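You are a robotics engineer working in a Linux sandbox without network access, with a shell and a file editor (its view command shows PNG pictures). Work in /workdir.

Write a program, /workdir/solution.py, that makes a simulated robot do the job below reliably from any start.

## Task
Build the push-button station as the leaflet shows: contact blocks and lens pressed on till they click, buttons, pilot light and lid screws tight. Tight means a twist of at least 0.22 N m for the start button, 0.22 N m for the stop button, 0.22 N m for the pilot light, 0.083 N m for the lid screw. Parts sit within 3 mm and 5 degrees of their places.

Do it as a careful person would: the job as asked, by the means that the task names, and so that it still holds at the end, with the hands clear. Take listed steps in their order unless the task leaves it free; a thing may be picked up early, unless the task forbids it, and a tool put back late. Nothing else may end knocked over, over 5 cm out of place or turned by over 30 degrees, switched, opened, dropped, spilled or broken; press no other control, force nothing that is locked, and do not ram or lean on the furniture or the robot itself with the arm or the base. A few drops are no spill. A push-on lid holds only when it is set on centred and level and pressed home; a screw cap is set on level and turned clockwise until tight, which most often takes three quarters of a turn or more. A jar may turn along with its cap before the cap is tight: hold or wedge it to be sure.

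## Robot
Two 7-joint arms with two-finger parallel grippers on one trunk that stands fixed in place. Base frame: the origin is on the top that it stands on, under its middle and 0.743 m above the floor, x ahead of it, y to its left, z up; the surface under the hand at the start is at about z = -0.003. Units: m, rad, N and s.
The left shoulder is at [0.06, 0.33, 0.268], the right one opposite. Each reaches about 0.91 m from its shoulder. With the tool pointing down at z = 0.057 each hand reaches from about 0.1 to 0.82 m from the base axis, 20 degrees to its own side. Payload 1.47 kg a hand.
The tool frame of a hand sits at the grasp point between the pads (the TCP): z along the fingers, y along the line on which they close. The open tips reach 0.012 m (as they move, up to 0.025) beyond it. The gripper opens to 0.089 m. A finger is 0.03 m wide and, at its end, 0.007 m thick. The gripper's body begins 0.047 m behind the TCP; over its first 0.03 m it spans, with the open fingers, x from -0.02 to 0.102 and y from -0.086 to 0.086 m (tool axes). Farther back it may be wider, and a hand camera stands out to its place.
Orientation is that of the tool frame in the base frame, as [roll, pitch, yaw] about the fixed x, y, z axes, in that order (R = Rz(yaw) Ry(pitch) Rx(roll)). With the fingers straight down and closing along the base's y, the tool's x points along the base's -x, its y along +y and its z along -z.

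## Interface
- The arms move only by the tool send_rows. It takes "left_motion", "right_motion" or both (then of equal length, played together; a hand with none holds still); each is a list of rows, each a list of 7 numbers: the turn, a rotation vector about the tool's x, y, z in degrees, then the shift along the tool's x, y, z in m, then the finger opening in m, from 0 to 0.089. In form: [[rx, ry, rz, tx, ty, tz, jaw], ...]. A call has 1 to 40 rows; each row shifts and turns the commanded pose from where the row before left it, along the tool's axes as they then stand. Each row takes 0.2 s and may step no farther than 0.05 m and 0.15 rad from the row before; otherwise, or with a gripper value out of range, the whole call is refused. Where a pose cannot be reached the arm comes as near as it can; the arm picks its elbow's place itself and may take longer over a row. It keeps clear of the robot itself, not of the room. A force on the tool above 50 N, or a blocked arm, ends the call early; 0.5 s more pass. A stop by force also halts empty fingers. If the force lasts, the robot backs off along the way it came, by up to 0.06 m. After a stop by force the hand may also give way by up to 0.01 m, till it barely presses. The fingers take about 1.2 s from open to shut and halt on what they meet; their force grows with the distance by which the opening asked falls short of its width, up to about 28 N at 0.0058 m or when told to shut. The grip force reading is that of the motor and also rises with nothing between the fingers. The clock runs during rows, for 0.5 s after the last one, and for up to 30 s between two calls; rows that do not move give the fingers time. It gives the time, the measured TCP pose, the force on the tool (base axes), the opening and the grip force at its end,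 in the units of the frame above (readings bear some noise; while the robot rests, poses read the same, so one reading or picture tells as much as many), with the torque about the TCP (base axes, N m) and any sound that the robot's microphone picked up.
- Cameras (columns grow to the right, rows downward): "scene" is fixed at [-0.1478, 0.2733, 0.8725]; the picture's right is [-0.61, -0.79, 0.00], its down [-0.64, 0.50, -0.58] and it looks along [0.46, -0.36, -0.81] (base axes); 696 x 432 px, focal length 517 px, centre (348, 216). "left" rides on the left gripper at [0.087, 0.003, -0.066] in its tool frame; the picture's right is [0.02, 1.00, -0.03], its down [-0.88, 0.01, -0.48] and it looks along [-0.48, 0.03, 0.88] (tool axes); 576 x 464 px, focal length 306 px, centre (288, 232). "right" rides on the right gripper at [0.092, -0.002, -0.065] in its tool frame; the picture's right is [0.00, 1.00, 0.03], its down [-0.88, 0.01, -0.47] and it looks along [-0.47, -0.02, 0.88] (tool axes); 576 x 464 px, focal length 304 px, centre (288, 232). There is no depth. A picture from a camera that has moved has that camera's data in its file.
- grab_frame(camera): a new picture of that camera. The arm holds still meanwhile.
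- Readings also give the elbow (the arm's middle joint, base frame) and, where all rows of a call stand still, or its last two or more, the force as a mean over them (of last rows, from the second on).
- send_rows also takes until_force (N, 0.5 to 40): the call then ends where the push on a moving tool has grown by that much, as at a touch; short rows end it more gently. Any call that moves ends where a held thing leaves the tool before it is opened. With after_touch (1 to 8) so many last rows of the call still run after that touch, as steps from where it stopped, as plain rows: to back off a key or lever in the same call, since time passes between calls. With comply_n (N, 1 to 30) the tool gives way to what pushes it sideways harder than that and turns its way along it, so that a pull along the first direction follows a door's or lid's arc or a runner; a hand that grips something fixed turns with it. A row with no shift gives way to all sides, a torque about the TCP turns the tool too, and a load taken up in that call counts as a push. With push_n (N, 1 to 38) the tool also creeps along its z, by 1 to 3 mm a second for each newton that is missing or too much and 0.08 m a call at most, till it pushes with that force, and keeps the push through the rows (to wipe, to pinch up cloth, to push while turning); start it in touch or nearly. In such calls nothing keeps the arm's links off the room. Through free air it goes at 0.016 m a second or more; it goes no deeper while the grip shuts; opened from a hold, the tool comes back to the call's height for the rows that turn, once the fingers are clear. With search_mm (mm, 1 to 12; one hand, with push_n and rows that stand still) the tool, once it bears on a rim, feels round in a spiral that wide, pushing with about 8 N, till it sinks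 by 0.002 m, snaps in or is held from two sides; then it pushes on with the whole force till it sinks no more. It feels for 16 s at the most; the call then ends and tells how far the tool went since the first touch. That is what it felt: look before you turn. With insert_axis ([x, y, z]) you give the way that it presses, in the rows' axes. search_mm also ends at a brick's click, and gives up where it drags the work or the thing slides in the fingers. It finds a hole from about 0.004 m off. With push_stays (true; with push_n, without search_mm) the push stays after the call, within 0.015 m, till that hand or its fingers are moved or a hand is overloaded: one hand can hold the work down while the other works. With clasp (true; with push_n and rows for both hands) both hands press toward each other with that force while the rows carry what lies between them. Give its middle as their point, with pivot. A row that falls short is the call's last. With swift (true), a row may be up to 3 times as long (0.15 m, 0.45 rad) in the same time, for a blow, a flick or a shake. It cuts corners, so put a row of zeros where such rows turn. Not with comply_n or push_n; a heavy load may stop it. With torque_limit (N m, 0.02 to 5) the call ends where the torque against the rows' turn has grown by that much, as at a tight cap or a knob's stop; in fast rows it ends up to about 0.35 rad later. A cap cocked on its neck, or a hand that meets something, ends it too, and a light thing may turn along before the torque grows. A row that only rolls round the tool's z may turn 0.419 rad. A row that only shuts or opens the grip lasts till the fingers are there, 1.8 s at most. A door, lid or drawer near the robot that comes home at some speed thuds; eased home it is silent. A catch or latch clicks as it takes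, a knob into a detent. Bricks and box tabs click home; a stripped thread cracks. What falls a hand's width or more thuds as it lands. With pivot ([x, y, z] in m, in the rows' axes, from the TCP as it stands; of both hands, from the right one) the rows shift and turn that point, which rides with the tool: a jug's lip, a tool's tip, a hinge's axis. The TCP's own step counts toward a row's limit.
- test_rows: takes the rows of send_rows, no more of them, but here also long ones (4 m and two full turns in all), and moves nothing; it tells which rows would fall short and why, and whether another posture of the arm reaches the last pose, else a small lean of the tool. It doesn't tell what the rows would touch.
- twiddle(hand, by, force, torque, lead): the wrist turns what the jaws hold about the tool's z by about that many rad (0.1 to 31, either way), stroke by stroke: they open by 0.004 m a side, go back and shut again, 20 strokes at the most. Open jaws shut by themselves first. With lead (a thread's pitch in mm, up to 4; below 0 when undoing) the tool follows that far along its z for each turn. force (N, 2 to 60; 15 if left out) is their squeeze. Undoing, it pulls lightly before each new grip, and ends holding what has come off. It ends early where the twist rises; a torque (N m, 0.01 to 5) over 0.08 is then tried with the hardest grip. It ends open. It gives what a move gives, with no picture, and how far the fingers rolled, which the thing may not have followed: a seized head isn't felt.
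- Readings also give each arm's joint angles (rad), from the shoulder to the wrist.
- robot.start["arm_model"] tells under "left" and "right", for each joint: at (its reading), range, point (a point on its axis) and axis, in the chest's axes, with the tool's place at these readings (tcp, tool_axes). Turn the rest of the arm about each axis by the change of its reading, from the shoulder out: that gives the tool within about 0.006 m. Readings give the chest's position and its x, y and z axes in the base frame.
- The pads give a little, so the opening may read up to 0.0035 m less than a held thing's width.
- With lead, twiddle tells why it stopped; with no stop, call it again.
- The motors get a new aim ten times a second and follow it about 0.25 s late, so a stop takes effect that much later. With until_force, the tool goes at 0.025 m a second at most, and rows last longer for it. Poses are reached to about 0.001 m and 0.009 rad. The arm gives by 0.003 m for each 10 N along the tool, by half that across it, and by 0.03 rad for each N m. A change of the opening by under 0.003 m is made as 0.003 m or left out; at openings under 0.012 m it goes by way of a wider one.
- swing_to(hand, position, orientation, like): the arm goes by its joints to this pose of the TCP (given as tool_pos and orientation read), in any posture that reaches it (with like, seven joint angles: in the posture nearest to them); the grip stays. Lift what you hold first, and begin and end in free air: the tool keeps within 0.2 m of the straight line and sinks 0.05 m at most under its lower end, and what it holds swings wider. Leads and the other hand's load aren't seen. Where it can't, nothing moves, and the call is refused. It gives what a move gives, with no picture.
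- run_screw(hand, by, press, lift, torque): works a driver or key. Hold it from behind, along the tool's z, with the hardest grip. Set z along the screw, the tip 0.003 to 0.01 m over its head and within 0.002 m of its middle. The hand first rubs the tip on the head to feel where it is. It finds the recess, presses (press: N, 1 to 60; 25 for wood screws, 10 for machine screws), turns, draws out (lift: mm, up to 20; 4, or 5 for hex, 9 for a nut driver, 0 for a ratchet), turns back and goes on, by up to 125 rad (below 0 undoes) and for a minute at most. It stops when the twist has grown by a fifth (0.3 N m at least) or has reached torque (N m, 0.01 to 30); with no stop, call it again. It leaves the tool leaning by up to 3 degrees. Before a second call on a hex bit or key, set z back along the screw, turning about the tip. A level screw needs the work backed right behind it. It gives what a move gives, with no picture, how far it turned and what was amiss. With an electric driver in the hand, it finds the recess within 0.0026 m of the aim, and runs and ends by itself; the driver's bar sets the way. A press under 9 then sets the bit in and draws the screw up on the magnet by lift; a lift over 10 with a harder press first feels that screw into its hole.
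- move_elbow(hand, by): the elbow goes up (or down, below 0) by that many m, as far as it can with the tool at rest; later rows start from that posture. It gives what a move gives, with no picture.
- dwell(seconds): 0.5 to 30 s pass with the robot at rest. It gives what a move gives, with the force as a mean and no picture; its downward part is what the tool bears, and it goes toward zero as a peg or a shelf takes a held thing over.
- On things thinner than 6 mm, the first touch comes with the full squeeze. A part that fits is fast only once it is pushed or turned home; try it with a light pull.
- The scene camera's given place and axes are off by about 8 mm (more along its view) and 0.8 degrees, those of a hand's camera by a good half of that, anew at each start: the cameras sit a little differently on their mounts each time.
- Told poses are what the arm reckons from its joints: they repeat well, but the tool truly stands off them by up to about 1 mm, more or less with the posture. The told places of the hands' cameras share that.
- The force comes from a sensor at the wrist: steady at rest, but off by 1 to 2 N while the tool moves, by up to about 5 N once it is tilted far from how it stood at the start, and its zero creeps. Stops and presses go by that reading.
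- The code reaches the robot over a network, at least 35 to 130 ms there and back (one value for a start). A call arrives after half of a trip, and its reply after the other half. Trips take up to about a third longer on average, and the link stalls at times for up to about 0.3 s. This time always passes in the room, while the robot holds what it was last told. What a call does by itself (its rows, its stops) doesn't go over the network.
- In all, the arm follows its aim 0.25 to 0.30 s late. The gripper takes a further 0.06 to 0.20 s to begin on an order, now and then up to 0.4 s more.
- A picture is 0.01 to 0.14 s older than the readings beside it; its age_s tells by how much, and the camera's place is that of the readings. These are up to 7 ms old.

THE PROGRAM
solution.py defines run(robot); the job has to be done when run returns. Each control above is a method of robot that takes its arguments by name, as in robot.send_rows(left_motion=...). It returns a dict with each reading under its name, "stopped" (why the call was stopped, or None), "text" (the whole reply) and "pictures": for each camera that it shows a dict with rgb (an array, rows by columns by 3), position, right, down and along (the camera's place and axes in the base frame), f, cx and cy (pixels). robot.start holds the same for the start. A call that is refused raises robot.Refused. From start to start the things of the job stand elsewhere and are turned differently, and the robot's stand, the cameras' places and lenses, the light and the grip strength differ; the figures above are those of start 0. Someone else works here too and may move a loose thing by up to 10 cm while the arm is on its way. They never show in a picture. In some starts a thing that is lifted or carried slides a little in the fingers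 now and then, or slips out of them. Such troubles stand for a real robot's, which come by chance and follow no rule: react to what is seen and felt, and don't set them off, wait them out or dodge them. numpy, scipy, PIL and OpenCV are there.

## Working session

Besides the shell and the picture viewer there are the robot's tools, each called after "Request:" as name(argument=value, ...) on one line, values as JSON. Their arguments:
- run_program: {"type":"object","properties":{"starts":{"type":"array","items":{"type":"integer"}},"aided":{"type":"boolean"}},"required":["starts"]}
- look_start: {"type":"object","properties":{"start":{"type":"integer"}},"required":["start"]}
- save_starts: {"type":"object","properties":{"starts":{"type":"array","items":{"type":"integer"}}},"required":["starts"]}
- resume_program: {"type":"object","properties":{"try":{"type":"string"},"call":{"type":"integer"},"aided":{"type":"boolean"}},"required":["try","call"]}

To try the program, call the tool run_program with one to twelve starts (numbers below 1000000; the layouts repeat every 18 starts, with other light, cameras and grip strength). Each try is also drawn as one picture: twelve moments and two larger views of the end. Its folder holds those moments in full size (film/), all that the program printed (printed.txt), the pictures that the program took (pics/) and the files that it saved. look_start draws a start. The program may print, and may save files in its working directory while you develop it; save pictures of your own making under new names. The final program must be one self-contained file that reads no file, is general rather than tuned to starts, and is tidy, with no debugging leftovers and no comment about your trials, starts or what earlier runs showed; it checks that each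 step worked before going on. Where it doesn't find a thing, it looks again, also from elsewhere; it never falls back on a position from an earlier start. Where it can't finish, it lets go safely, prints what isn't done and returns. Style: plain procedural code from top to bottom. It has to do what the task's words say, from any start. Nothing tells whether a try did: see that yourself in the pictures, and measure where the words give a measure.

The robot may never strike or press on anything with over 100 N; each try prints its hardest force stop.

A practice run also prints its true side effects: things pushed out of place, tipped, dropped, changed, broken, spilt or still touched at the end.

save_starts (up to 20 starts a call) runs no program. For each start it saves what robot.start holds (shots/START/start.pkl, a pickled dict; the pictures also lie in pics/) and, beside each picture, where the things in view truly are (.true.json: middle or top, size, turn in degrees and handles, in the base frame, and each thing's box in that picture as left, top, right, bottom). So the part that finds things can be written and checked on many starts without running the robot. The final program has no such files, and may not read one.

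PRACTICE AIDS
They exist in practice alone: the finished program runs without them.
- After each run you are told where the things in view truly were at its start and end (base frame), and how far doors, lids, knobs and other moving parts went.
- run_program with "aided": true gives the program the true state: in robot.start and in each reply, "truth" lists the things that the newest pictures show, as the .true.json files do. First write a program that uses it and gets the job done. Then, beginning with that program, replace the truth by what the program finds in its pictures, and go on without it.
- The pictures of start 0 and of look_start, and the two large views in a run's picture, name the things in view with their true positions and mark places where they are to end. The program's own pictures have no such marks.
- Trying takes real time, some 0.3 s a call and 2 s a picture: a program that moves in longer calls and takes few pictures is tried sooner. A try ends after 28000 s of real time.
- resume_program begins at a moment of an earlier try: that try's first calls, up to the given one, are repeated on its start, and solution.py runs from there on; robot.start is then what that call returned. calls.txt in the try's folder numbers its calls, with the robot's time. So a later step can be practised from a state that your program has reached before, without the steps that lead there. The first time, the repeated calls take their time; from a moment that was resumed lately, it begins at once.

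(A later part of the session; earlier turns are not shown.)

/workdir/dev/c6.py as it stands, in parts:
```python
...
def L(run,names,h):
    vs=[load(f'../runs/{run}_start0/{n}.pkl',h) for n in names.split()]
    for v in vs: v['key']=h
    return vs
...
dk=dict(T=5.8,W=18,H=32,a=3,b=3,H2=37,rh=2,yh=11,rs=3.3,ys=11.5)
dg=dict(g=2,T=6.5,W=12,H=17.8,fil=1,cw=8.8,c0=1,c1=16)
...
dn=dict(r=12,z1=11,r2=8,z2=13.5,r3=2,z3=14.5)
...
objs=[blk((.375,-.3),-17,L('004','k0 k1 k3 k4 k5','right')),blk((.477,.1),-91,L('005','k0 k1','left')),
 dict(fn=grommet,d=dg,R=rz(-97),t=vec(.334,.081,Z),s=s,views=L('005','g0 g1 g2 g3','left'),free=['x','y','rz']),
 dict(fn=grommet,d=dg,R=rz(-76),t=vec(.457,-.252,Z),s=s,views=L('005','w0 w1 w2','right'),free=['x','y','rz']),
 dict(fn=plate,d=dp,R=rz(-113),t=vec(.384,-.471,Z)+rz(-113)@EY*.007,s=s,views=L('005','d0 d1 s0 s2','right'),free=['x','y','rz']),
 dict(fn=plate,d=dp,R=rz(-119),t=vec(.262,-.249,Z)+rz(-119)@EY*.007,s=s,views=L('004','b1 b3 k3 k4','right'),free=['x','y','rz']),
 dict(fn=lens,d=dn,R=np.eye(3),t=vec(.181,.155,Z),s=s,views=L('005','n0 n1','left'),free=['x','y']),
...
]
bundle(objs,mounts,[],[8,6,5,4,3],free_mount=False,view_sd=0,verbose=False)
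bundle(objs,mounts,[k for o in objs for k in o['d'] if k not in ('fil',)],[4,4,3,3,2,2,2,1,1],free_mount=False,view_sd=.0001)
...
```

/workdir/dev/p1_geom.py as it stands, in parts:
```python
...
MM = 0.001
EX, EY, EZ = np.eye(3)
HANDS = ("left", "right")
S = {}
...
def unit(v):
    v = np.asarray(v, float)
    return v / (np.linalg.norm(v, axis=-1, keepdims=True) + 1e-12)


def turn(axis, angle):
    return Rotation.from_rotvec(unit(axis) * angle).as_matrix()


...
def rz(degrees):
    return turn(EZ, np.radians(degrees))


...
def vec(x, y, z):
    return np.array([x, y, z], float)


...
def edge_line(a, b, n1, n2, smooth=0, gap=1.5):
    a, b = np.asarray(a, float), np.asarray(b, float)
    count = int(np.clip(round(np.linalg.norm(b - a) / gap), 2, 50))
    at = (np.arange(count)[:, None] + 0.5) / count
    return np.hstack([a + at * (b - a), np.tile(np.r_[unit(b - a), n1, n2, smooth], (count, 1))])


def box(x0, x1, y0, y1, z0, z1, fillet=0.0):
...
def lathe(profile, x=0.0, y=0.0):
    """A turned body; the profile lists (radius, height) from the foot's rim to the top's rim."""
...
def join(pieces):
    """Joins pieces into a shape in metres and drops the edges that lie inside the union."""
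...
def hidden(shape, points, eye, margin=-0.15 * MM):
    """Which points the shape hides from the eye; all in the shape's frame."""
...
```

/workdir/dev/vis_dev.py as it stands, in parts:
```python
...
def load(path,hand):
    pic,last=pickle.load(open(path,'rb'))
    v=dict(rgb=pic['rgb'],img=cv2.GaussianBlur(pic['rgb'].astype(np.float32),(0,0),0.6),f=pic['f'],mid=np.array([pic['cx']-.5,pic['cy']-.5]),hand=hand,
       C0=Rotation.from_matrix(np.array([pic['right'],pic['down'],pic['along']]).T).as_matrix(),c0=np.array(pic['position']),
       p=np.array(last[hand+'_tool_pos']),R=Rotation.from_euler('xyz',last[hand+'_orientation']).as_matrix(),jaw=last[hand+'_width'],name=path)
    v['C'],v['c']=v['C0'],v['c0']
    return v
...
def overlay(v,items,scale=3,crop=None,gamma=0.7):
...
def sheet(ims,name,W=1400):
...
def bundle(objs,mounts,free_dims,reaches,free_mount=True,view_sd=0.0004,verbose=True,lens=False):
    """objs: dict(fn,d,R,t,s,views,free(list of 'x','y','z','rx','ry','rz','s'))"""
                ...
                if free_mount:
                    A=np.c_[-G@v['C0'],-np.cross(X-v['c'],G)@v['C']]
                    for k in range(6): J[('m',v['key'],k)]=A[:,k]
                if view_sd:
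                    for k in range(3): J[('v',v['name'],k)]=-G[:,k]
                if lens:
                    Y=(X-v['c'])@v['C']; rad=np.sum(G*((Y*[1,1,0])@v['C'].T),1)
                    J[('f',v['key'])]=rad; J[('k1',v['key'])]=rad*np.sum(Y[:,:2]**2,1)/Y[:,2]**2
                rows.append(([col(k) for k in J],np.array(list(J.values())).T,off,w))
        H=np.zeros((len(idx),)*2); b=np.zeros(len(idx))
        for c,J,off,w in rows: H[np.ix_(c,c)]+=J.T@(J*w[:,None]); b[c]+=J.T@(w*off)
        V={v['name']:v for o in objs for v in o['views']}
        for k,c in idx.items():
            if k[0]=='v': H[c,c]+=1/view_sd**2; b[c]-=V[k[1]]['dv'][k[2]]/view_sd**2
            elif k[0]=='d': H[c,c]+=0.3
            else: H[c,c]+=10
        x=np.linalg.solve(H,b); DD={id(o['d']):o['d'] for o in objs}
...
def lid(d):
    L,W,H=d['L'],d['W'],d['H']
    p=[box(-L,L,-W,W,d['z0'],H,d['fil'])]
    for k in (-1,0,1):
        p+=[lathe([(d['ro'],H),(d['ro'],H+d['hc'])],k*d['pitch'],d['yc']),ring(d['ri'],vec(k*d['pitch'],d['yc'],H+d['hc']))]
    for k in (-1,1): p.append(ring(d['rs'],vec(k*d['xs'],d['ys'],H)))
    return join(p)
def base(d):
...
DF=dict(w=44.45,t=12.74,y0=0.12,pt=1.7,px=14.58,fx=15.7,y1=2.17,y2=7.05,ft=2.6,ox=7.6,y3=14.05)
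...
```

View /workdir/v/a.png

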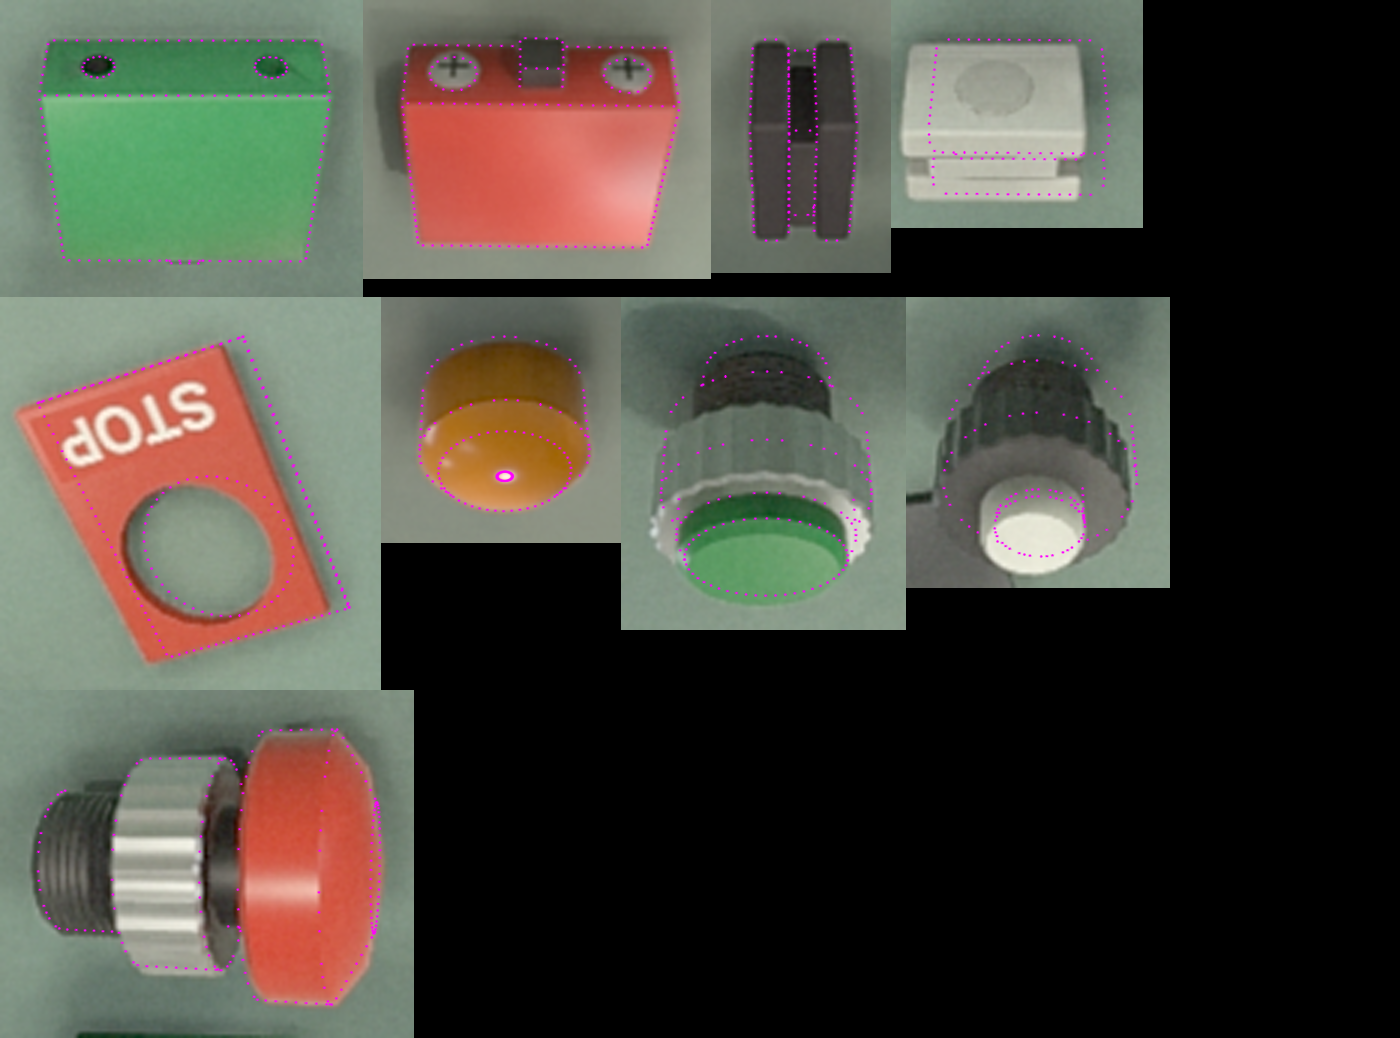

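```bash
cd /workdir/dev; cat > p3_vision.py <<'EOF'


# ---------------------------------------------------------------- pictures and edge fitting

def pad_tip(jaw):
    """How far the pads reach beyond the tool point; the fingers swing on links."""
    return -0.0361 + np.sqrt(0.0602 ** 2 - (min(jaw, 0.089) / 2 - 0.007) ** 2)


def finger_solids(jaw):
    w, t = jaw / MM / 2, pad_tip(jaw) / MM
    return join([box(-16.5, 16.5, k * (w - 0.6), k * (w + 8), t - 45, t + 1.5) for k in (1, -1)]
                + [box(-9, 9, k * w, k * (w + 15), t - 45, t - 13) for k in (1, -1)]
                + [box(-19, 19, k * (w - 3), k * (w + 32), t - 90, t - 36) for k in (1, -1)])


def finger_edges(jaw):
    w, t = jaw / MM / 2, pad_tip(jaw) / MM
    solids, edges = [], []
    for k in (1, -1):
        out, pad = k * EY, k * (w + 0.12)
        edges += [edge_line((-11, pad, t), (11, pad, t), -out, EZ, gap=0.6),
                  edge_line((-14.6, pad, t - 35), (-14.6, pad, t - 3), -out, -EX, gap=1),
                  edge_line((14.6, pad, t - 35), (14.6, pad, t - 3), -out, EX, gap=2),
                  edge_line((15.7, k * (w + 7.05), t - 13), (15.7, k * (w + 7.05), t - 1.5), out, EX, gap=0.5),
                  edge_line((15.7, k * (w + 2.17), t - 35), (15.7, k * (w + 2.17), t - 2), -out, EX, gap=2),
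                  edge_line((15.7, k * (w + 3.2), t - 0.9), (15.7, k * (w + 6.2), t - 0.9), EZ, EX, gap=0.3)]
        solids += box(-14, 14, k * (w + 0.5), k * (w + 6.5), t - 45, t - 0.8)[0]
    return join([(solids, np.vstack(edges))])


def make_view(picture, hand, tool, jaw):
    """A picture with its camera, and with the fingers that stand in it if it is a hand's."""
    axes = Rotation.from_matrix(np.array([picture["right"], picture["down"], picture["along"]]).T).as_matrix()
    rgb = np.ascontiguousarray(picture["rgb"], np.uint8)
    view = {"rgb": rgb, "img": cv2.GaussianBlur(rgb.astype(np.float32), (0, 0), 0.6), "hand": hand, "jaw": jaw,
            "f": picture["f"], "mid": np.array([picture["cx"], picture["cy"]]) - 0.5,
            "told": (np.array(picture["position"], float), axes), "p": tool[0], "R": tool[1],
            "fingers": finger_solids(jaw)}
    set_mount(view, S["mount"][hand])
    return view


def set_mount(view, error):
    place, axes = view["told"]
    view["c"], view["C"] = place + axes @ error[:3], axes @ Rotation.from_rotvec(error[3:]).as_matrix()


def project(view, points):
    local = (points - view["c"]) @ view["C"]
    return local[..., :2] / np.maximum(local[..., 2:], 1e-3) * view["f"] + view["mid"]


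def on_plane(view, pixels, z):
    pixels = np.asarray(pixels, float)
    rays = np.concatenate([(pixels - view["mid"]) / view["f"], np.ones(pixels.shape[:-1] + (1,))], -1) @ view["C"].T
    return view["c"] + rays * ((z - view["c"][2]) / np.minimum(rays[..., 2:], -1e-3))


def sample(image, pixels):
    """The image at these pixels, interpolated; any number of them in any arrangement."""
    flat = pixels.reshape(-1, 2).astype(np.float32)
    grid = np.resize(flat, (len(flat) // 1024 + 1, 1024, 2))
    values = cv2.remap(image, grid, None, cv2.INTER_LINEAR, borderMode=cv2.BORDER_REPLICATE)
    return values.reshape((-1,) + image.shape[2:])[:len(flat)].reshape(pixels.shape[:-1] + image.shape[2:])


def in_picture(view, points, border=5):
    pixels = project(view, points)
    size = np.array(view["rgb"].shape[1::-1])
    return ((pixels > border) & (pixels < size - 1 - border)).all(-1)


def to_world(body, points):
    return points * body["s"] @ body["R"].T + body["t"]


def to_body(body, points):
    return (points - body["t"]) @ body["R"] / body["s"]


def unblocked(view, points, others=()):
    """Which points lie in the picture and behind neither the fingers nor the other bodies."""
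    seen = in_picture(view, points)
    seen &= ~hidden(view["fingers"], (points - view["p"]) @ view["R"], (view["c"] - view["p"]) @ view["R"])
    for other in others:
        seen &= ~hidden(other["shape"], to_body(other, points), to_body(other, view["c"]), 0.5 * MM)
    return seen


def edge_samples(body, view, others=()):
    """The body's edge samples that the camera sees: points, pixels and normals in the picture."""
    shape, eye = body["shape"], to_body(body, view["c"])
    ray = unit(eye - shape["P"])
    a, b = np.sum(ray * shape["A"], 1), np.sum(ray * shape["B"], 1)
    index = np.flatnonzero(np.where(shape["smooth"], a * b < 0, np.maximum(a, b) > 0.05))
    index = index[~hidden(shape, shape["P"][index], eye)]
    points = to_world(body, shape["P"][index])
    seen = in_picture(view, points) if body.get("kind") == "fingers" else unblocked(view, points, others)
    index, points = index[seen], points[seen]
    pixels = project(view, points)
    along = unit(project(view, points + 1e-4 * shape["T"][index] @ body["R"].T) - pixels)
    return points, pixels, along[:, ::-1] * [1, -1]


def edge_terms(body, view, reach, others=()):
    """Per sample: its point, the offset (px) of the nearest edge, a weight, and d(offset)/d(point)."""
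    points, pixels, normal = edge_samples(body, view, others)
    if not len(points):
        return points, np.zeros(0), np.zeros(0), points
    steps = np.arange(-2 * reach - 2, 2 * reach + 3) * 0.5
    line = pixels[:, None] + steps[:, None] * normal[:, None]
    profile = sum(sample(view["img"], line + k * normal[:, None, ::-1] * [1, -1]) for k in (-1, 0, 1)) / 3
    slope, steps = np.linalg.norm(profile[:, 2:] - profile[:, :-2], axis=2), steps[2:-2]
    peak = (slope[:, 1:-1] >= slope[:, 2:]) & (slope[:, 1:-1] > slope[:, :-2])
    merit = np.sqrt(slope[:, 1:-1]) * peak / (1 + (1.5 * steps / reach) ** 2)
    best, rows = merit.argmax(1), np.arange(len(points))
    a, b, c = (slope[rows, best + k] for k in range(3))
    offset = steps[best] + 0.25 * np.clip((a - c) / np.minimum(a - 2 * b + c, -1e-6), -1, 1)
    weight = np.clip((b - 2) / 10, 0, 1) * peak.any(1) / (1 + (offset / (0.2 * reach + 0.1)) ** 2)
    local = (points - view["c"]) @ view["C"]
    rate = np.c_[normal, -np.sum(normal * local[:, :2], 1) / local[:, 2]] * (view["f"] / local[:, 2:]) @ view["C"].T
    return points, offset, weight, rate


def edge_field(view, blur):
    """The picture's edges as strength times (cos, sin) of twice their normal's angle."""
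    if blur not in view:
        soft = cv2.GaussianBlur(view["img"], (0, 0), blur)
        gx, gy = (cv2.Sobel(soft, cv2.CV_32F, k, 1 - k) * (blur + 0.5) / 8 for k in (1, 0))
        field = np.dstack([np.sum(gx * gx - gy * gy, 2), np.sum(2 * gx * gy, 2)])
        strength = np.sqrt(np.linalg.norm(field, axis=2, keepdims=True)) + 1e-6
        view[blur] = field / (strength * (strength + 12))
    return view[blur]


def edge_scores(view, points, normal, shifts, blur):
    """How well the edge samples meet the picture's edges after each of the shifts."""
    field = sample(edge_field(view, blur), project(view, points + shifts[:, None]))
    double = np.c_[normal[:, 0] ** 2 - normal[:, 1] ** 2, 2 * normal[:, 0] * normal[:, 1]]
    return np.maximum(np.sum(field * double, 2), -0.1).sum(1)


def lattice(axes, spans, step):
    ticks = [np.arange(-(span // step), span // step + 1) * step for span in spans]
    return np.stack(np.meshgrid(*ticks), -1).reshape(-1, len(spans)) @ np.array(axes)


def finger_body(view):
    return {"kind": "fingers", "shape": finger_edges(view["jaw"]), "R": view["R"], "t": view["p"], "s": 1.0}


def rough_mount(hand, views):
    """Finds the camera's true seat from where its own fingers stand in the pictures."""
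    error = np.zeros(6)
    for span, step, blur in ((0.012, 0.001, 2.0), (0.0015, 0.0003, 1.0)):
        shifts = lattice(np.diag([1, 1, 1.6]), [span] * 3, step)
        score = 0
        for view in views:
            set_mount(view, error)
            points, _, normal = edge_samples(finger_body(view), view)
            score = score + edge_scores(view, points[::2], normal[::2], -shifts @ view["C"].T, blur)
        error[:3] += shifts[score.argmax()]
    S["mount"][hand] = error
    for view in views:
        set_mount(view, error)


def fine_mount(hand, views, bodies, reaches=(4, 3, 3, 2, 2, 1, 1)):
    """Fits the camera's seat, the kit's scale and the poses of upright bodies to all the views."""
    size = 7 + 4 * len(bodies)
    error = S["mount"][hand]
    for reach in reaches:
        hessian, gradient = np.diag([1e4] * 3 + [1e4] * 3 + [10.0] * (size - 6)), np.zeros(size)
        for view in views:
            for k, body in enumerate(list(bodies) + [finger_body(view)]):
                points, offset, weight, rate = edge_terms(body, view, reach)
                jacobian = np.zeros((len(points), size))
                jacobian[:, :3] = -rate @ view["told"][1]
                jacobian[:, 3:6] = -np.cross(points - view["c"], rate) @ view["C"]
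                if k < len(bodies):
                    arm = points - body["t"]
                    jacobian[:, 6] = np.sum(rate * arm, 1) / body["s"]
                    jacobian[:, 7 + 4 * k:11 + 4 * k] = np.c_[rate, np.cross(arm, rate)[:, 2]]
                hessian += jacobian.T @ (jacobian * weight[:, None])
                gradient += jacobian.T @ (weight * offset)
        step = np.linalg.solve(hessian, gradient)
        error += step[:6]
        for k, body in enumerate(bodies):
            body["s"] += step[6]
            body["t"] = body["t"] + step[7 + 4 * k:10 + 4 * k]
            body["R"] = turn(EZ, step[10 + 4 * k]) @ body["R"]
        for view in views:
            set_mount(view, error)
EOF
cat > c7.py <<'EOF'
import pickle,glob,time
exec(open('p1_geom.py').read()+open('p3_vision.py').read())
import vis_dev as V
def load(path,hand):
    pic,last=pickle.load(open(path,'rb'))
    return make_view(pic,hand,(np.array(last[hand+'_tool_pos']),Rotation.from_euler('xyz',last[hand+'_orientation']).as_matrix()),last[hand+'_width'])
M,db,dl,pp=pickle.load(open('c3.pkl','rb'))
S['mount']={h:np.zeros(6) for h in HANDS}
fmt=lambda m: (np.round(m[:3]*1000,2).tolist(),np.round(np.degrees(m[3:]),2).tolist())
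k=0
for st in (14,4):
    for h in HANDS:
        vs=[load(f,h) for f in sorted(glob.glob(f'../runs/006_start{st}/{h}_l*.pkl'))]
        t0=time.time(); rough_mount(h,vs[:3]); print(st,h,'rough',fmt(S['mount'][h]),time.time()-t0)
        for v in vs: set_mount(v,S['mount'][h])
        fine_mount(h,vs,[]); print('   fingers',fmt(S['mount'][h]))
        R,t,s=pp[2*k+1]; b=dict(shape=V.lid(dl),R=R,t=t,s=s); k+=1
        for sub in ([0,1,2,3,4,5,6,7],[1,3,7],[2,7]):
            fine_mount(h,[vs[i] for i in sub],[b]); print('   +lid',sub,fmt(S['mount'][h]),np.round(b['t']*1000,1),round(b['s'],4))
            for v in vs: set_mount(v,S['mount'][h])
        print('   ref',fmt(M[(st,h)]))
m0={}
for h,run,names,b in (('right','004','b0 b1 b2 b3 b4 b5 b6',dict(shape=V.base(db),R=rz(-98),t=vec(.339,-.104,-.0025),s=.975)),('left','005','l0 l1 l2 l3',dict(shape=V.lid(dl),R=rz(-158),t=vec(.373,.236,-.003),s=.975))):
    vs=[load(f'../runs/{run}_start0/{n}.pkl',h) for n in names.split()]
    rough_mount(h,vs); fine_mount(h,vs,[]); fine_mount(h,vs,[b]);fine_mount(h,vs,[b]); print(h,fmt(S['mount'][h]),b['t'],b['s']); m0[h]=S['mount'][h].copy()
pickle.dump(m0,open('m0.pkl','wb'))
EOF
python3 c7.py; sed -i "s/^bundle(objs,mounts,\[\],\[8,6,5,4,3\]/bundle(objs,mounts,[],[6,5,4,3]/" c6.py; python3 c6.py
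```

```text
14 left rough ([2.0, 0.0, 4.32], [0.0, 0.0, 0.0]) 0.5820159912109375
   fingers ([1.82, 0.02, 4.37], [-0.03, -0.08, -0.23])
   +lid [0, 1, 2, 3, 4, 5, 6, 7] ([1.66, -0.08, 4.41], [-0.1, -0.03, -0.28]) [364.9 155.7  -5.1] 1.0182
   +lid [1, 3, 7] ([1.87, -0.29, 4.47], [-0.18, -0.07, -0.17]) [364.9 155.9  -4.5] 1.0173
   +lid [2, 7] ([1.84, -0.28, 4.46], [-0.21, -0.1, -0.28]) [364.7 155.8  -5. ] 1.0183
   ref ([1.71, -0.09, 4.27], [-0.13, -0.02, -0.41])
14 right rough ([2.3, -6.3, 6.88], [0.0, 0.0, 0.0]) 0.4221653938293457
   fingers ([2.1, -5.0, 6.28], [0.77, 0.28, 0.37])
   +lid [0, 1, 2, 3, 4, 5, 6, 7] ([1.99, -5.58, 6.66], [0.38, 0.36, 0.4]) [364.2 156.   -4.3] 1.0175
   +lid [1, 3, 7] ([1.92, -5.68, 6.75], [0.34, 0.38, 0.42]) [364.1 156.   -4.3] 1.0176
   +lid [2, 7] ([1.7, -5.63, 6.51], [0.35, 0.38, 0.3]) [364.3 156.3  -3.5] 1.0145
   ref ([1.79, -5.22, 6.22], [0.43, 0.42, 0.33])
4 left rough ([-2.7, -1.0, 3.2], [0.0, 0.0, 0.0]) 0.483640193939209
   fingers ([-2.59, -0.19, 2.75], [0.39, -0.03, -0.01])
   +lid [0, 1, 2, 3, 4, 5, 6, 7] ([-1.92, -0.48, 2.86], [0.23, -0.32, 0.09]) [402.6 131.9  -6.8] 0.9348
   +lid [1, 3, 7] ([-2.06, -0.18, 2.98], [0.23, -0.28, 0.0]) [402.6 131.8  -6.3] 0.9332
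   +lid [2, 7] ([-2.08, -0.82, 3.22], [0.05, -0.25, 0.03]) [402.  131.7  -6.7] 0.9331
   ref ([-2.14, -0.35, 2.96], [0.28, -0.26, -0.01])
4 right rough ([-2.4, 5.3, 11.68], [0.0, 0.0, 0.0]) 0.5222845077514648
   fingers ([-2.0, 5.21, 11.81], [0.05, -0.21, -0.04])
   +lid [0, 1, 2, 3, 4, 5, 6, 7] ([-2.0, 5.07, 11.88], [-0.04, -0.21, -0.06]) [402.7 131.5  -6.9] 0.9339
   +lid [1, 3, 7] ([-2.01, 5.13, 11.78], [-0.06, -0.22, -0.08]) [402.9 131.7  -6.9] 0.9357
   +lid [2, 7] ([-2.36, 4.77, 12.09], [-0.23, -0.04, -0.13]) [401.6 131.1  -8.1] 0.9384
   ref ([-2.24, 4.46, 11.94], [-0.16, -0.15, -0.23])
right ([0.13, -4.07, -0.02], [0.27, 0.51, 0.11]) [ 0.33758983 -0.10410767 -0.00237827] 0.9727592173826879
left ([-2.16, -1.34, -4.02], [0.05, 0.07, 0.12]) [ 0.37251383  0.23642876 -0.00240405] 0.9728608612696673/workdir/dev/vis_dev.py:84: RuntimeWarning: divide by zero encountered in divide
  p1_geom.edge_line=lambda a,b,n1,n2,smooth=0,gap=1.5: _el(a,b,n1,n2,smooth,np.linalg.norm(np.array(a,float)-b)/next(it))
Traceback (most recent call last):
  File "/workdir/dev/c6.py", line 30, in <module>
    bundle(objs,mounts,[k for o in objs for k in o['d'] if k not in ('fil',)],[4,4,3,3,2,2,2,1,1],free_mount=False,view_sd=.0001)
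    ~~~~~~^^^^^^^^^^^^^^^^^^^^^^^^^^^^^^^^^^^^^^^^^^^^^^^^^^^^^^^^^^^^^^^^^^^^^^^^^^^^^^^^^^^^^^^^^^^^^^^^^^^^^^^^^^^^^^^^^^^^^^^
  File "/workdir/dev/vis_dev.py", line 96, in bundle
    if id(o['d']) not in built: built[id(o['d'])]=build(o['fn'],o['d'])
                                                  ~~~~~^^^^^^^^^^^^^^^^
  File "/workdir/dev/vis_dev.py", line 86, in build
    D[k]=(fn({**d,k:d[k]+0.01})['P']-sh['P'])/0.01
          ~~^^^^^^^^^^^^^^^^^^^
  File "/workdir/dev/vis_dev.py", line 182, in start
    def start(d): return join([lathe([(d['r0'],0),(d['r0'],d['z0'])]),lathe([(d['r1'],d['z0']),(d['r1'],d['z1'])]),lathe([(d['r2'],d['z1']),(d['r2'],d['z2']),(d['r3'],d['z3'])])])
                                                                                                                   ~~~~~^^^^^^^^^^^^^^^^^^^^^^^^^^^^^^^^^^^^^^^^^^^^^^^^^^^^^^^^^
  File "/workdir/dev/p1_geom.py", line 98, in lathe
    edges += [edge_line(foot[k], top[k], n1[k], n3[k], 1) for k in range(count)]
              ~~~~~~~~~^^^^^^^^^^^^^^^^^^^^^^^^^^^^^^^^^^
  File "/workdir/dev/vis_dev.py", line 84, in <lambda>
    p1_geom.edge_line=lambda a,b,n1,n2,smooth=0,gap=1.5: _el(a,b,n1,n2,smooth,np.linalg.norm(np.array(a,float)-b)/next(it))
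                                                         ~~~^^^^^^^^^^^^^^^^^^^^^^^^^^^^^^^^^^^^^^^^^^^^^^^^^^^^^^^^^^^^^^^
  File "/workdir/dev/p1_geom.py", line 49, in edge_line
    count = int(np.clip(round(np.linalg.norm(b - a) / gap), 2, 50))
                        ~~~~~^^^^^^^^^^^^^^^^^^^^^^^^^^^^^
TypeError: type numpy.ndarray doesn't define __round__ method
```

View /workdir/v/a.png

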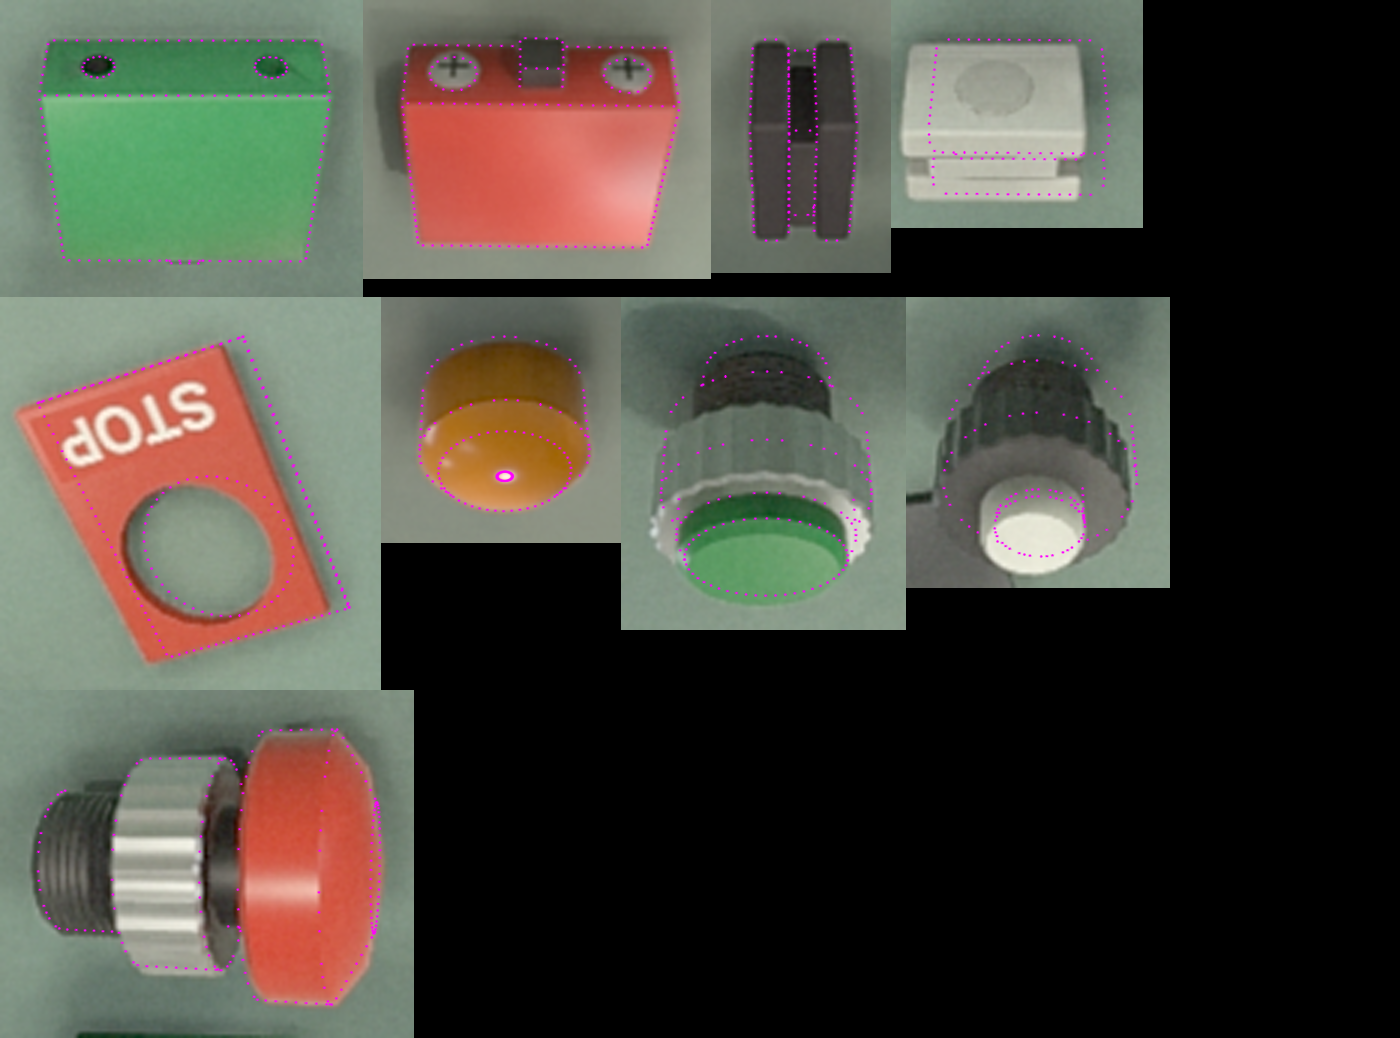

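```bash
cd /workdir/dev; python3 - <<'EOF'
s=open('c6.py').read()
a=s.index('bundle(objs,mounts,[],[6')
s=s[:a]+'''
dk.update(T=5.9,W=18,H=33,H2=37); dg.update(c0=0.01); dn.update(z1=11,r2=7,z2=14.4); del dn['r3'],dn['z3']
objs[6]['fn']=lambda d: join([lathe([(d['r'],0),(d['r'],d['z1']),(d['r2'],d['z2'])])])
rs=vec(.475,-.285,Z+.003)
_,db,dl,_=pickle.load(open('c3.pkl','rb'))
objs.append(dict(fn=base,d=db,R=rz(-98),t=vec(.338,-.104,-.0025),s=s,views=L('004','b0 b1 b2 b3 b4 b5 b6','right'),free=['x','y','z','rz']))
for h,n in (('right','s1'),('left','g0')):
    v=L('005',n,h)[0]; v['name']='f'+n
    objs.append(dict(fn=finger,d=DF,R=v['R'],t=v['p'],s=1,views=[v],free=[],mask=False))
bundle(objs,mounts,[],[6,5,4,3],free_mount=False,view_sd=0,verbose=False)
bundle(objs,mounts,[],[4,3,3,2,2],free_mount=True,view_sd=0.0001,verbose=False)
db2,DF2=db,DF
for o in objs[-3:]: o['fn']=(lambda f,d: lambda _: f(d))(o['fn'],o['d']); o['d']={}
bundle(objs,mounts,[k for o in objs for k in o['d'] if k not in ('fil','z3','c0')],[3,3,2,2,2,1,1],free_mount=True,view_sd=.0001)
pickle.dump(mounts,open('m0b.pkl','wb'))
print('stop tilt',np.degrees(np.arccos(objs[9]['R'][2,2])))
sheet([overlay(o['views'][i],[(o['shape'],o['R'],o['t'],s,True)],2.5,gamma=.6) for o,ii in zip(objs,[(3,),(),(1,),(1,),(1,),(),(0,),(0,),(0,),(1,)]) for i in ii],'a',1000)
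'''
open('c6.py','w').write(s)
EOF
python3 c6.py
```

```text
Traceback (most recent call last):
  File "/workdir/dev/c6.py", line 38, in <module>
    bundle(objs,mounts,[],[6,5,4,3],free_mount=False,view_sd=0,verbose=False)
    ~~~~~~^^^^^^^^^^^^^^^^^^^^^^^^^^^^^^^^^^^^^^^^^^^^^^^^^^^^^^^^^^^^^^^^^^^
  File "/workdir/dev/vis_dev.py", line 118, in bundle
    for c,J,off,w in rows: H[np.ix_(c,c)]+=J.T@(J*w[:,None]); b[c]+=J.T@(w*off)
                                           ~~~^^~~~~~~~~~~~~
ValueError: matmul: Input operand 1 has a mismatch in its core dimension 0, with gufunc signature (n?,k),(k,m?)->(n?,m?) (size 268 is different from 0)
```

View /workdir/v/a.png

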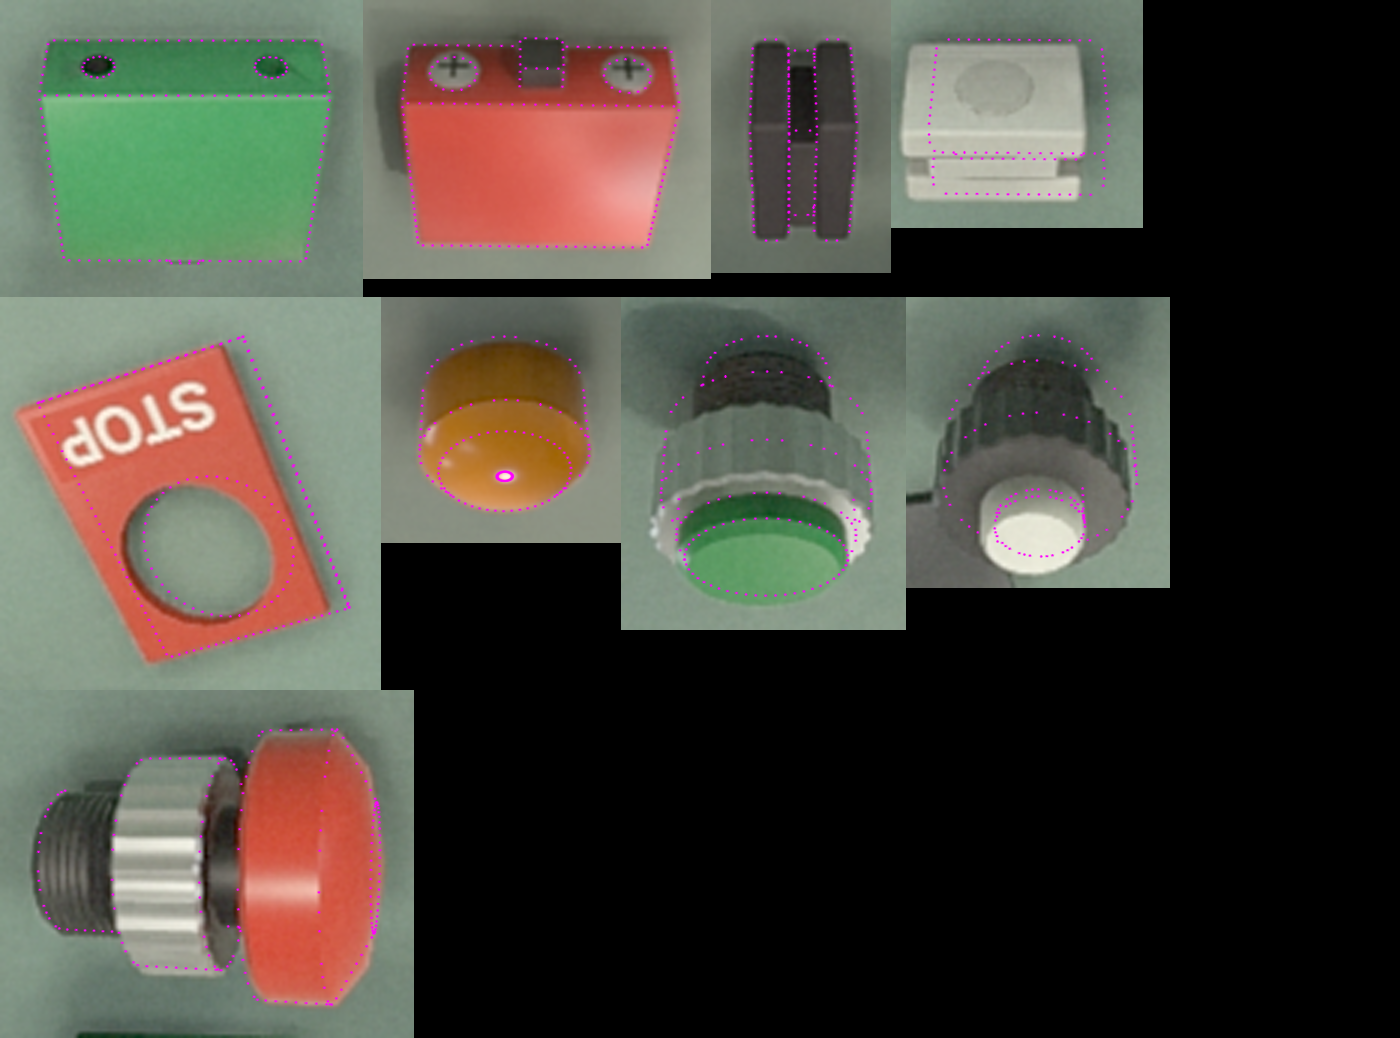

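```bash
cd /workdir/dev; sed -i "s/                rows.append((\[col(k) for k in J\]/                if J and len(off): rows.append(([col(k) for k in J]/" vis_dev.py; python3 c6.py
```

```text
/workdir/dev/vis_dev.py:84: RuntimeWarning: divide by zero encountered in divide
  p1_geom.edge_line=lambda a,b,n1,n2,smooth=0,gap=1.5: _el(a,b,n1,n2,smooth,np.linalg.norm(np.array(a,float)-b)/next(it))
Traceback (most recent call last):
  File "/workdir/dev/c6.py", line 42, in <module>
    bundle(objs,mounts,[k for o in objs for k in o['d'] if k not in ('fil','z3','c0')],[3,3,2,2,2,1,1],free_mount=True,view_sd=.0001)
    ~~~~~~^^^^^^^^^^^^^^^^^^^^^^^^^^^^^^^^^^^^^^^^^^^^^^^^^^^^^^^^^^^^^^^^^^^^^^^^^^^^^^^^^^^^^^^^^^^^^^^^^^^^^^^^^^^^^^^^^^^^^^^^^^^
  File "/workdir/dev/vis_dev.py", line 96, in bundle
    if id(o['d']) not in built: built[id(o['d'])]=build(o['fn'],o['d'])
                                                  ~~~~~^^^^^^^^^^^^^^^^
  File "/workdir/dev/vis_dev.py", line 86, in build
    D[k]=(fn({**d,k:d[k]+0.01})['P']-sh['P'])/0.01
          ~~^^^^^^^^^^^^^^^^^^^
  File "/workdir/dev/vis_dev.py", line 182, in start
    def start(d): return join([lathe([(d['r0'],0),(d['r0'],d['z0'])]),lathe([(d['r1'],d['z0']),(d['r1'],d['z1'])]),lathe([(d['r2'],d['z1']),(d['r2'],d['z2']),(d['r3'],d['z3'])])])
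                                                                                                                   ~~~~~^^^^^^^^^^^^^^^^^^^^^^^^^^^^^^^^^^^^^^^^^^^^^^^^^^^^^^^^^
  File "/workdir/dev/p1_geom.py", line 98, in lathe
    edges += [edge_line(foot[k], top[k], n1[k], n3[k], 1) for k in range(count)]
              ~~~~~~~~~^^^^^^^^^^^^^^^^^^^^^^^^^^^^^^^^^^
  File "/workdir/dev/vis_dev.py", line 84, in <lambda>
    p1_geom.edge_line=lambda a,b,n1,n2,smooth=0,gap=1.5: _el(a,b,n1,n2,smooth,np.linalg.norm(np.array(a,float)-b)/next(it))
                                                         ~~~^^^^^^^^^^^^^^^^^^^^^^^^^^^^^^^^^^^^^^^^^^^^^^^^^^^^^^^^^^^^^^^
  File "/workdir/dev/p1_geom.py", line 49, in edge_line
    count = int(np.clip(round(np.linalg.norm(b - a) / gap), 2, 50))
                        ~~~~~^^^^^^^^^^^^^^^^^^^^^^^^^^^^^
TypeError: type numpy.ndarray doesn't define __round__ method
```

```bash
cd /workdir/dev; sed -i "s/('fil','z3','c0')/('fil','z3','c0','z2')/; s/^bundle(objs,mounts,\[\],\[6,5,4,3\]/bundle(objs,mounts,[],[10,8,8,6,5,4,3]/" c6.py; python3 c6.py | cut -c1-170
```

```text
block [ 356.7 -293.7    3.3] yaw -17.18 s 0.975 [0.16, 0.22, 0.2, 0.3, 0.18]
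block [477.5 117.9   2.8] yaw -91.41 s 0.975 [0.21, 0.21]
grommet [333.4  81.6  -3. ] yaw -97.36 s 0.975 [0.17, 0.19, 0.11, 0.16]
grommet [ 455.4 -251.9   -3. ] yaw -76.23 s 0.975 [0.37, 0.28, 0.16]
plate [ 388.6 -474.    -3. ] yaw -113.24 s 0.975 [0.18, 0.28, 0.13, 0.18]
plate [ 267.4 -253.4   -3. ] yaw -119.21 s 0.975 [0.28, 0.12, 0.47, 0.32]
<lambda> [181.3 154.4  -3. ] yaw 0.0 s 0.975 [0.15, 0.17]
start [ 208.4 -555.4   -3. ] yaw 0.0 s 0.975 [0.18, 0.32]
start [ 157.3 -406.1   -3. ] yaw 0.0 s 0.975 [0.15, 0.27, -1]
stop [ 432.8 -386.9    9.9] yaw 99.82 s 0.975 [0.26, 0.26, 0.24, 0.25]
<lambda> [ 337.8 -104.2   -2.2] yaw -98.06 s 0.975 [0.17, 0.2, 0.17, 0.17, 0.2, 0.19, 0.23]
<lambda> [ 446.7 -362.2   71.5] yaw 179.79 s 1 [0.35]
<lambda> [345.8  72.8  56.1] yaw 171.49 s 1 [0.11]
{'T': 5.41, 'W': 17.83, 'H': 32.79, 'a': 2.68, 'b': 2.83, 'H2': 36.78, 'rh': 2.08, 'yh': 10.96, 'rs': 3.22, 'ys': 11.59}
{'g': 1.88, 'T': 6.99, 'W': 11.94, 'H': 17.97, 'fil': 1.0, 'cw': 8.67, 'c0': 0.01, 'c1': 17.46}
{'W': 17.78, 'y0': -31.13, 'y1': 16.62, 'H': 4.29, 'r': 12.91}
{'r': 11.98, 'z1': 11.74, 'r2': 7.57, 'z2': 14.4}
{'r0': 10.63, 'z0': 14.3, 'r1': 15.56, 'z1': 26.61, 'r2': 11.82, 'z2': 30.0, 'r3': 11.36, 'z3': 31.5}
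{'r0': 10.33, 'z0': 14.92, 'r1': 15.75, 'z1': 25.27, 'r2': 6.64, 'z2': 32.0, 'r3': 7.13, 'z3': 33.0}
{'r0': 10.48, 'z0': 13.39, 'r1': 15.55, 'z1': 24.95, 'rn': 8.65, 'zn': 31.12, 'r2': 18.94, 'z2': 41.0, 'r3': 9.74, 'z3': 47.0}
{}
{}
{}
right [ 0.06 -4.13 -0.35] [ 0.17  0.46 -0.  ]
left [-2.19 -0.98 -4.61] [0.2  0.04 0.29]
stop tilt 79.54971799828863
```

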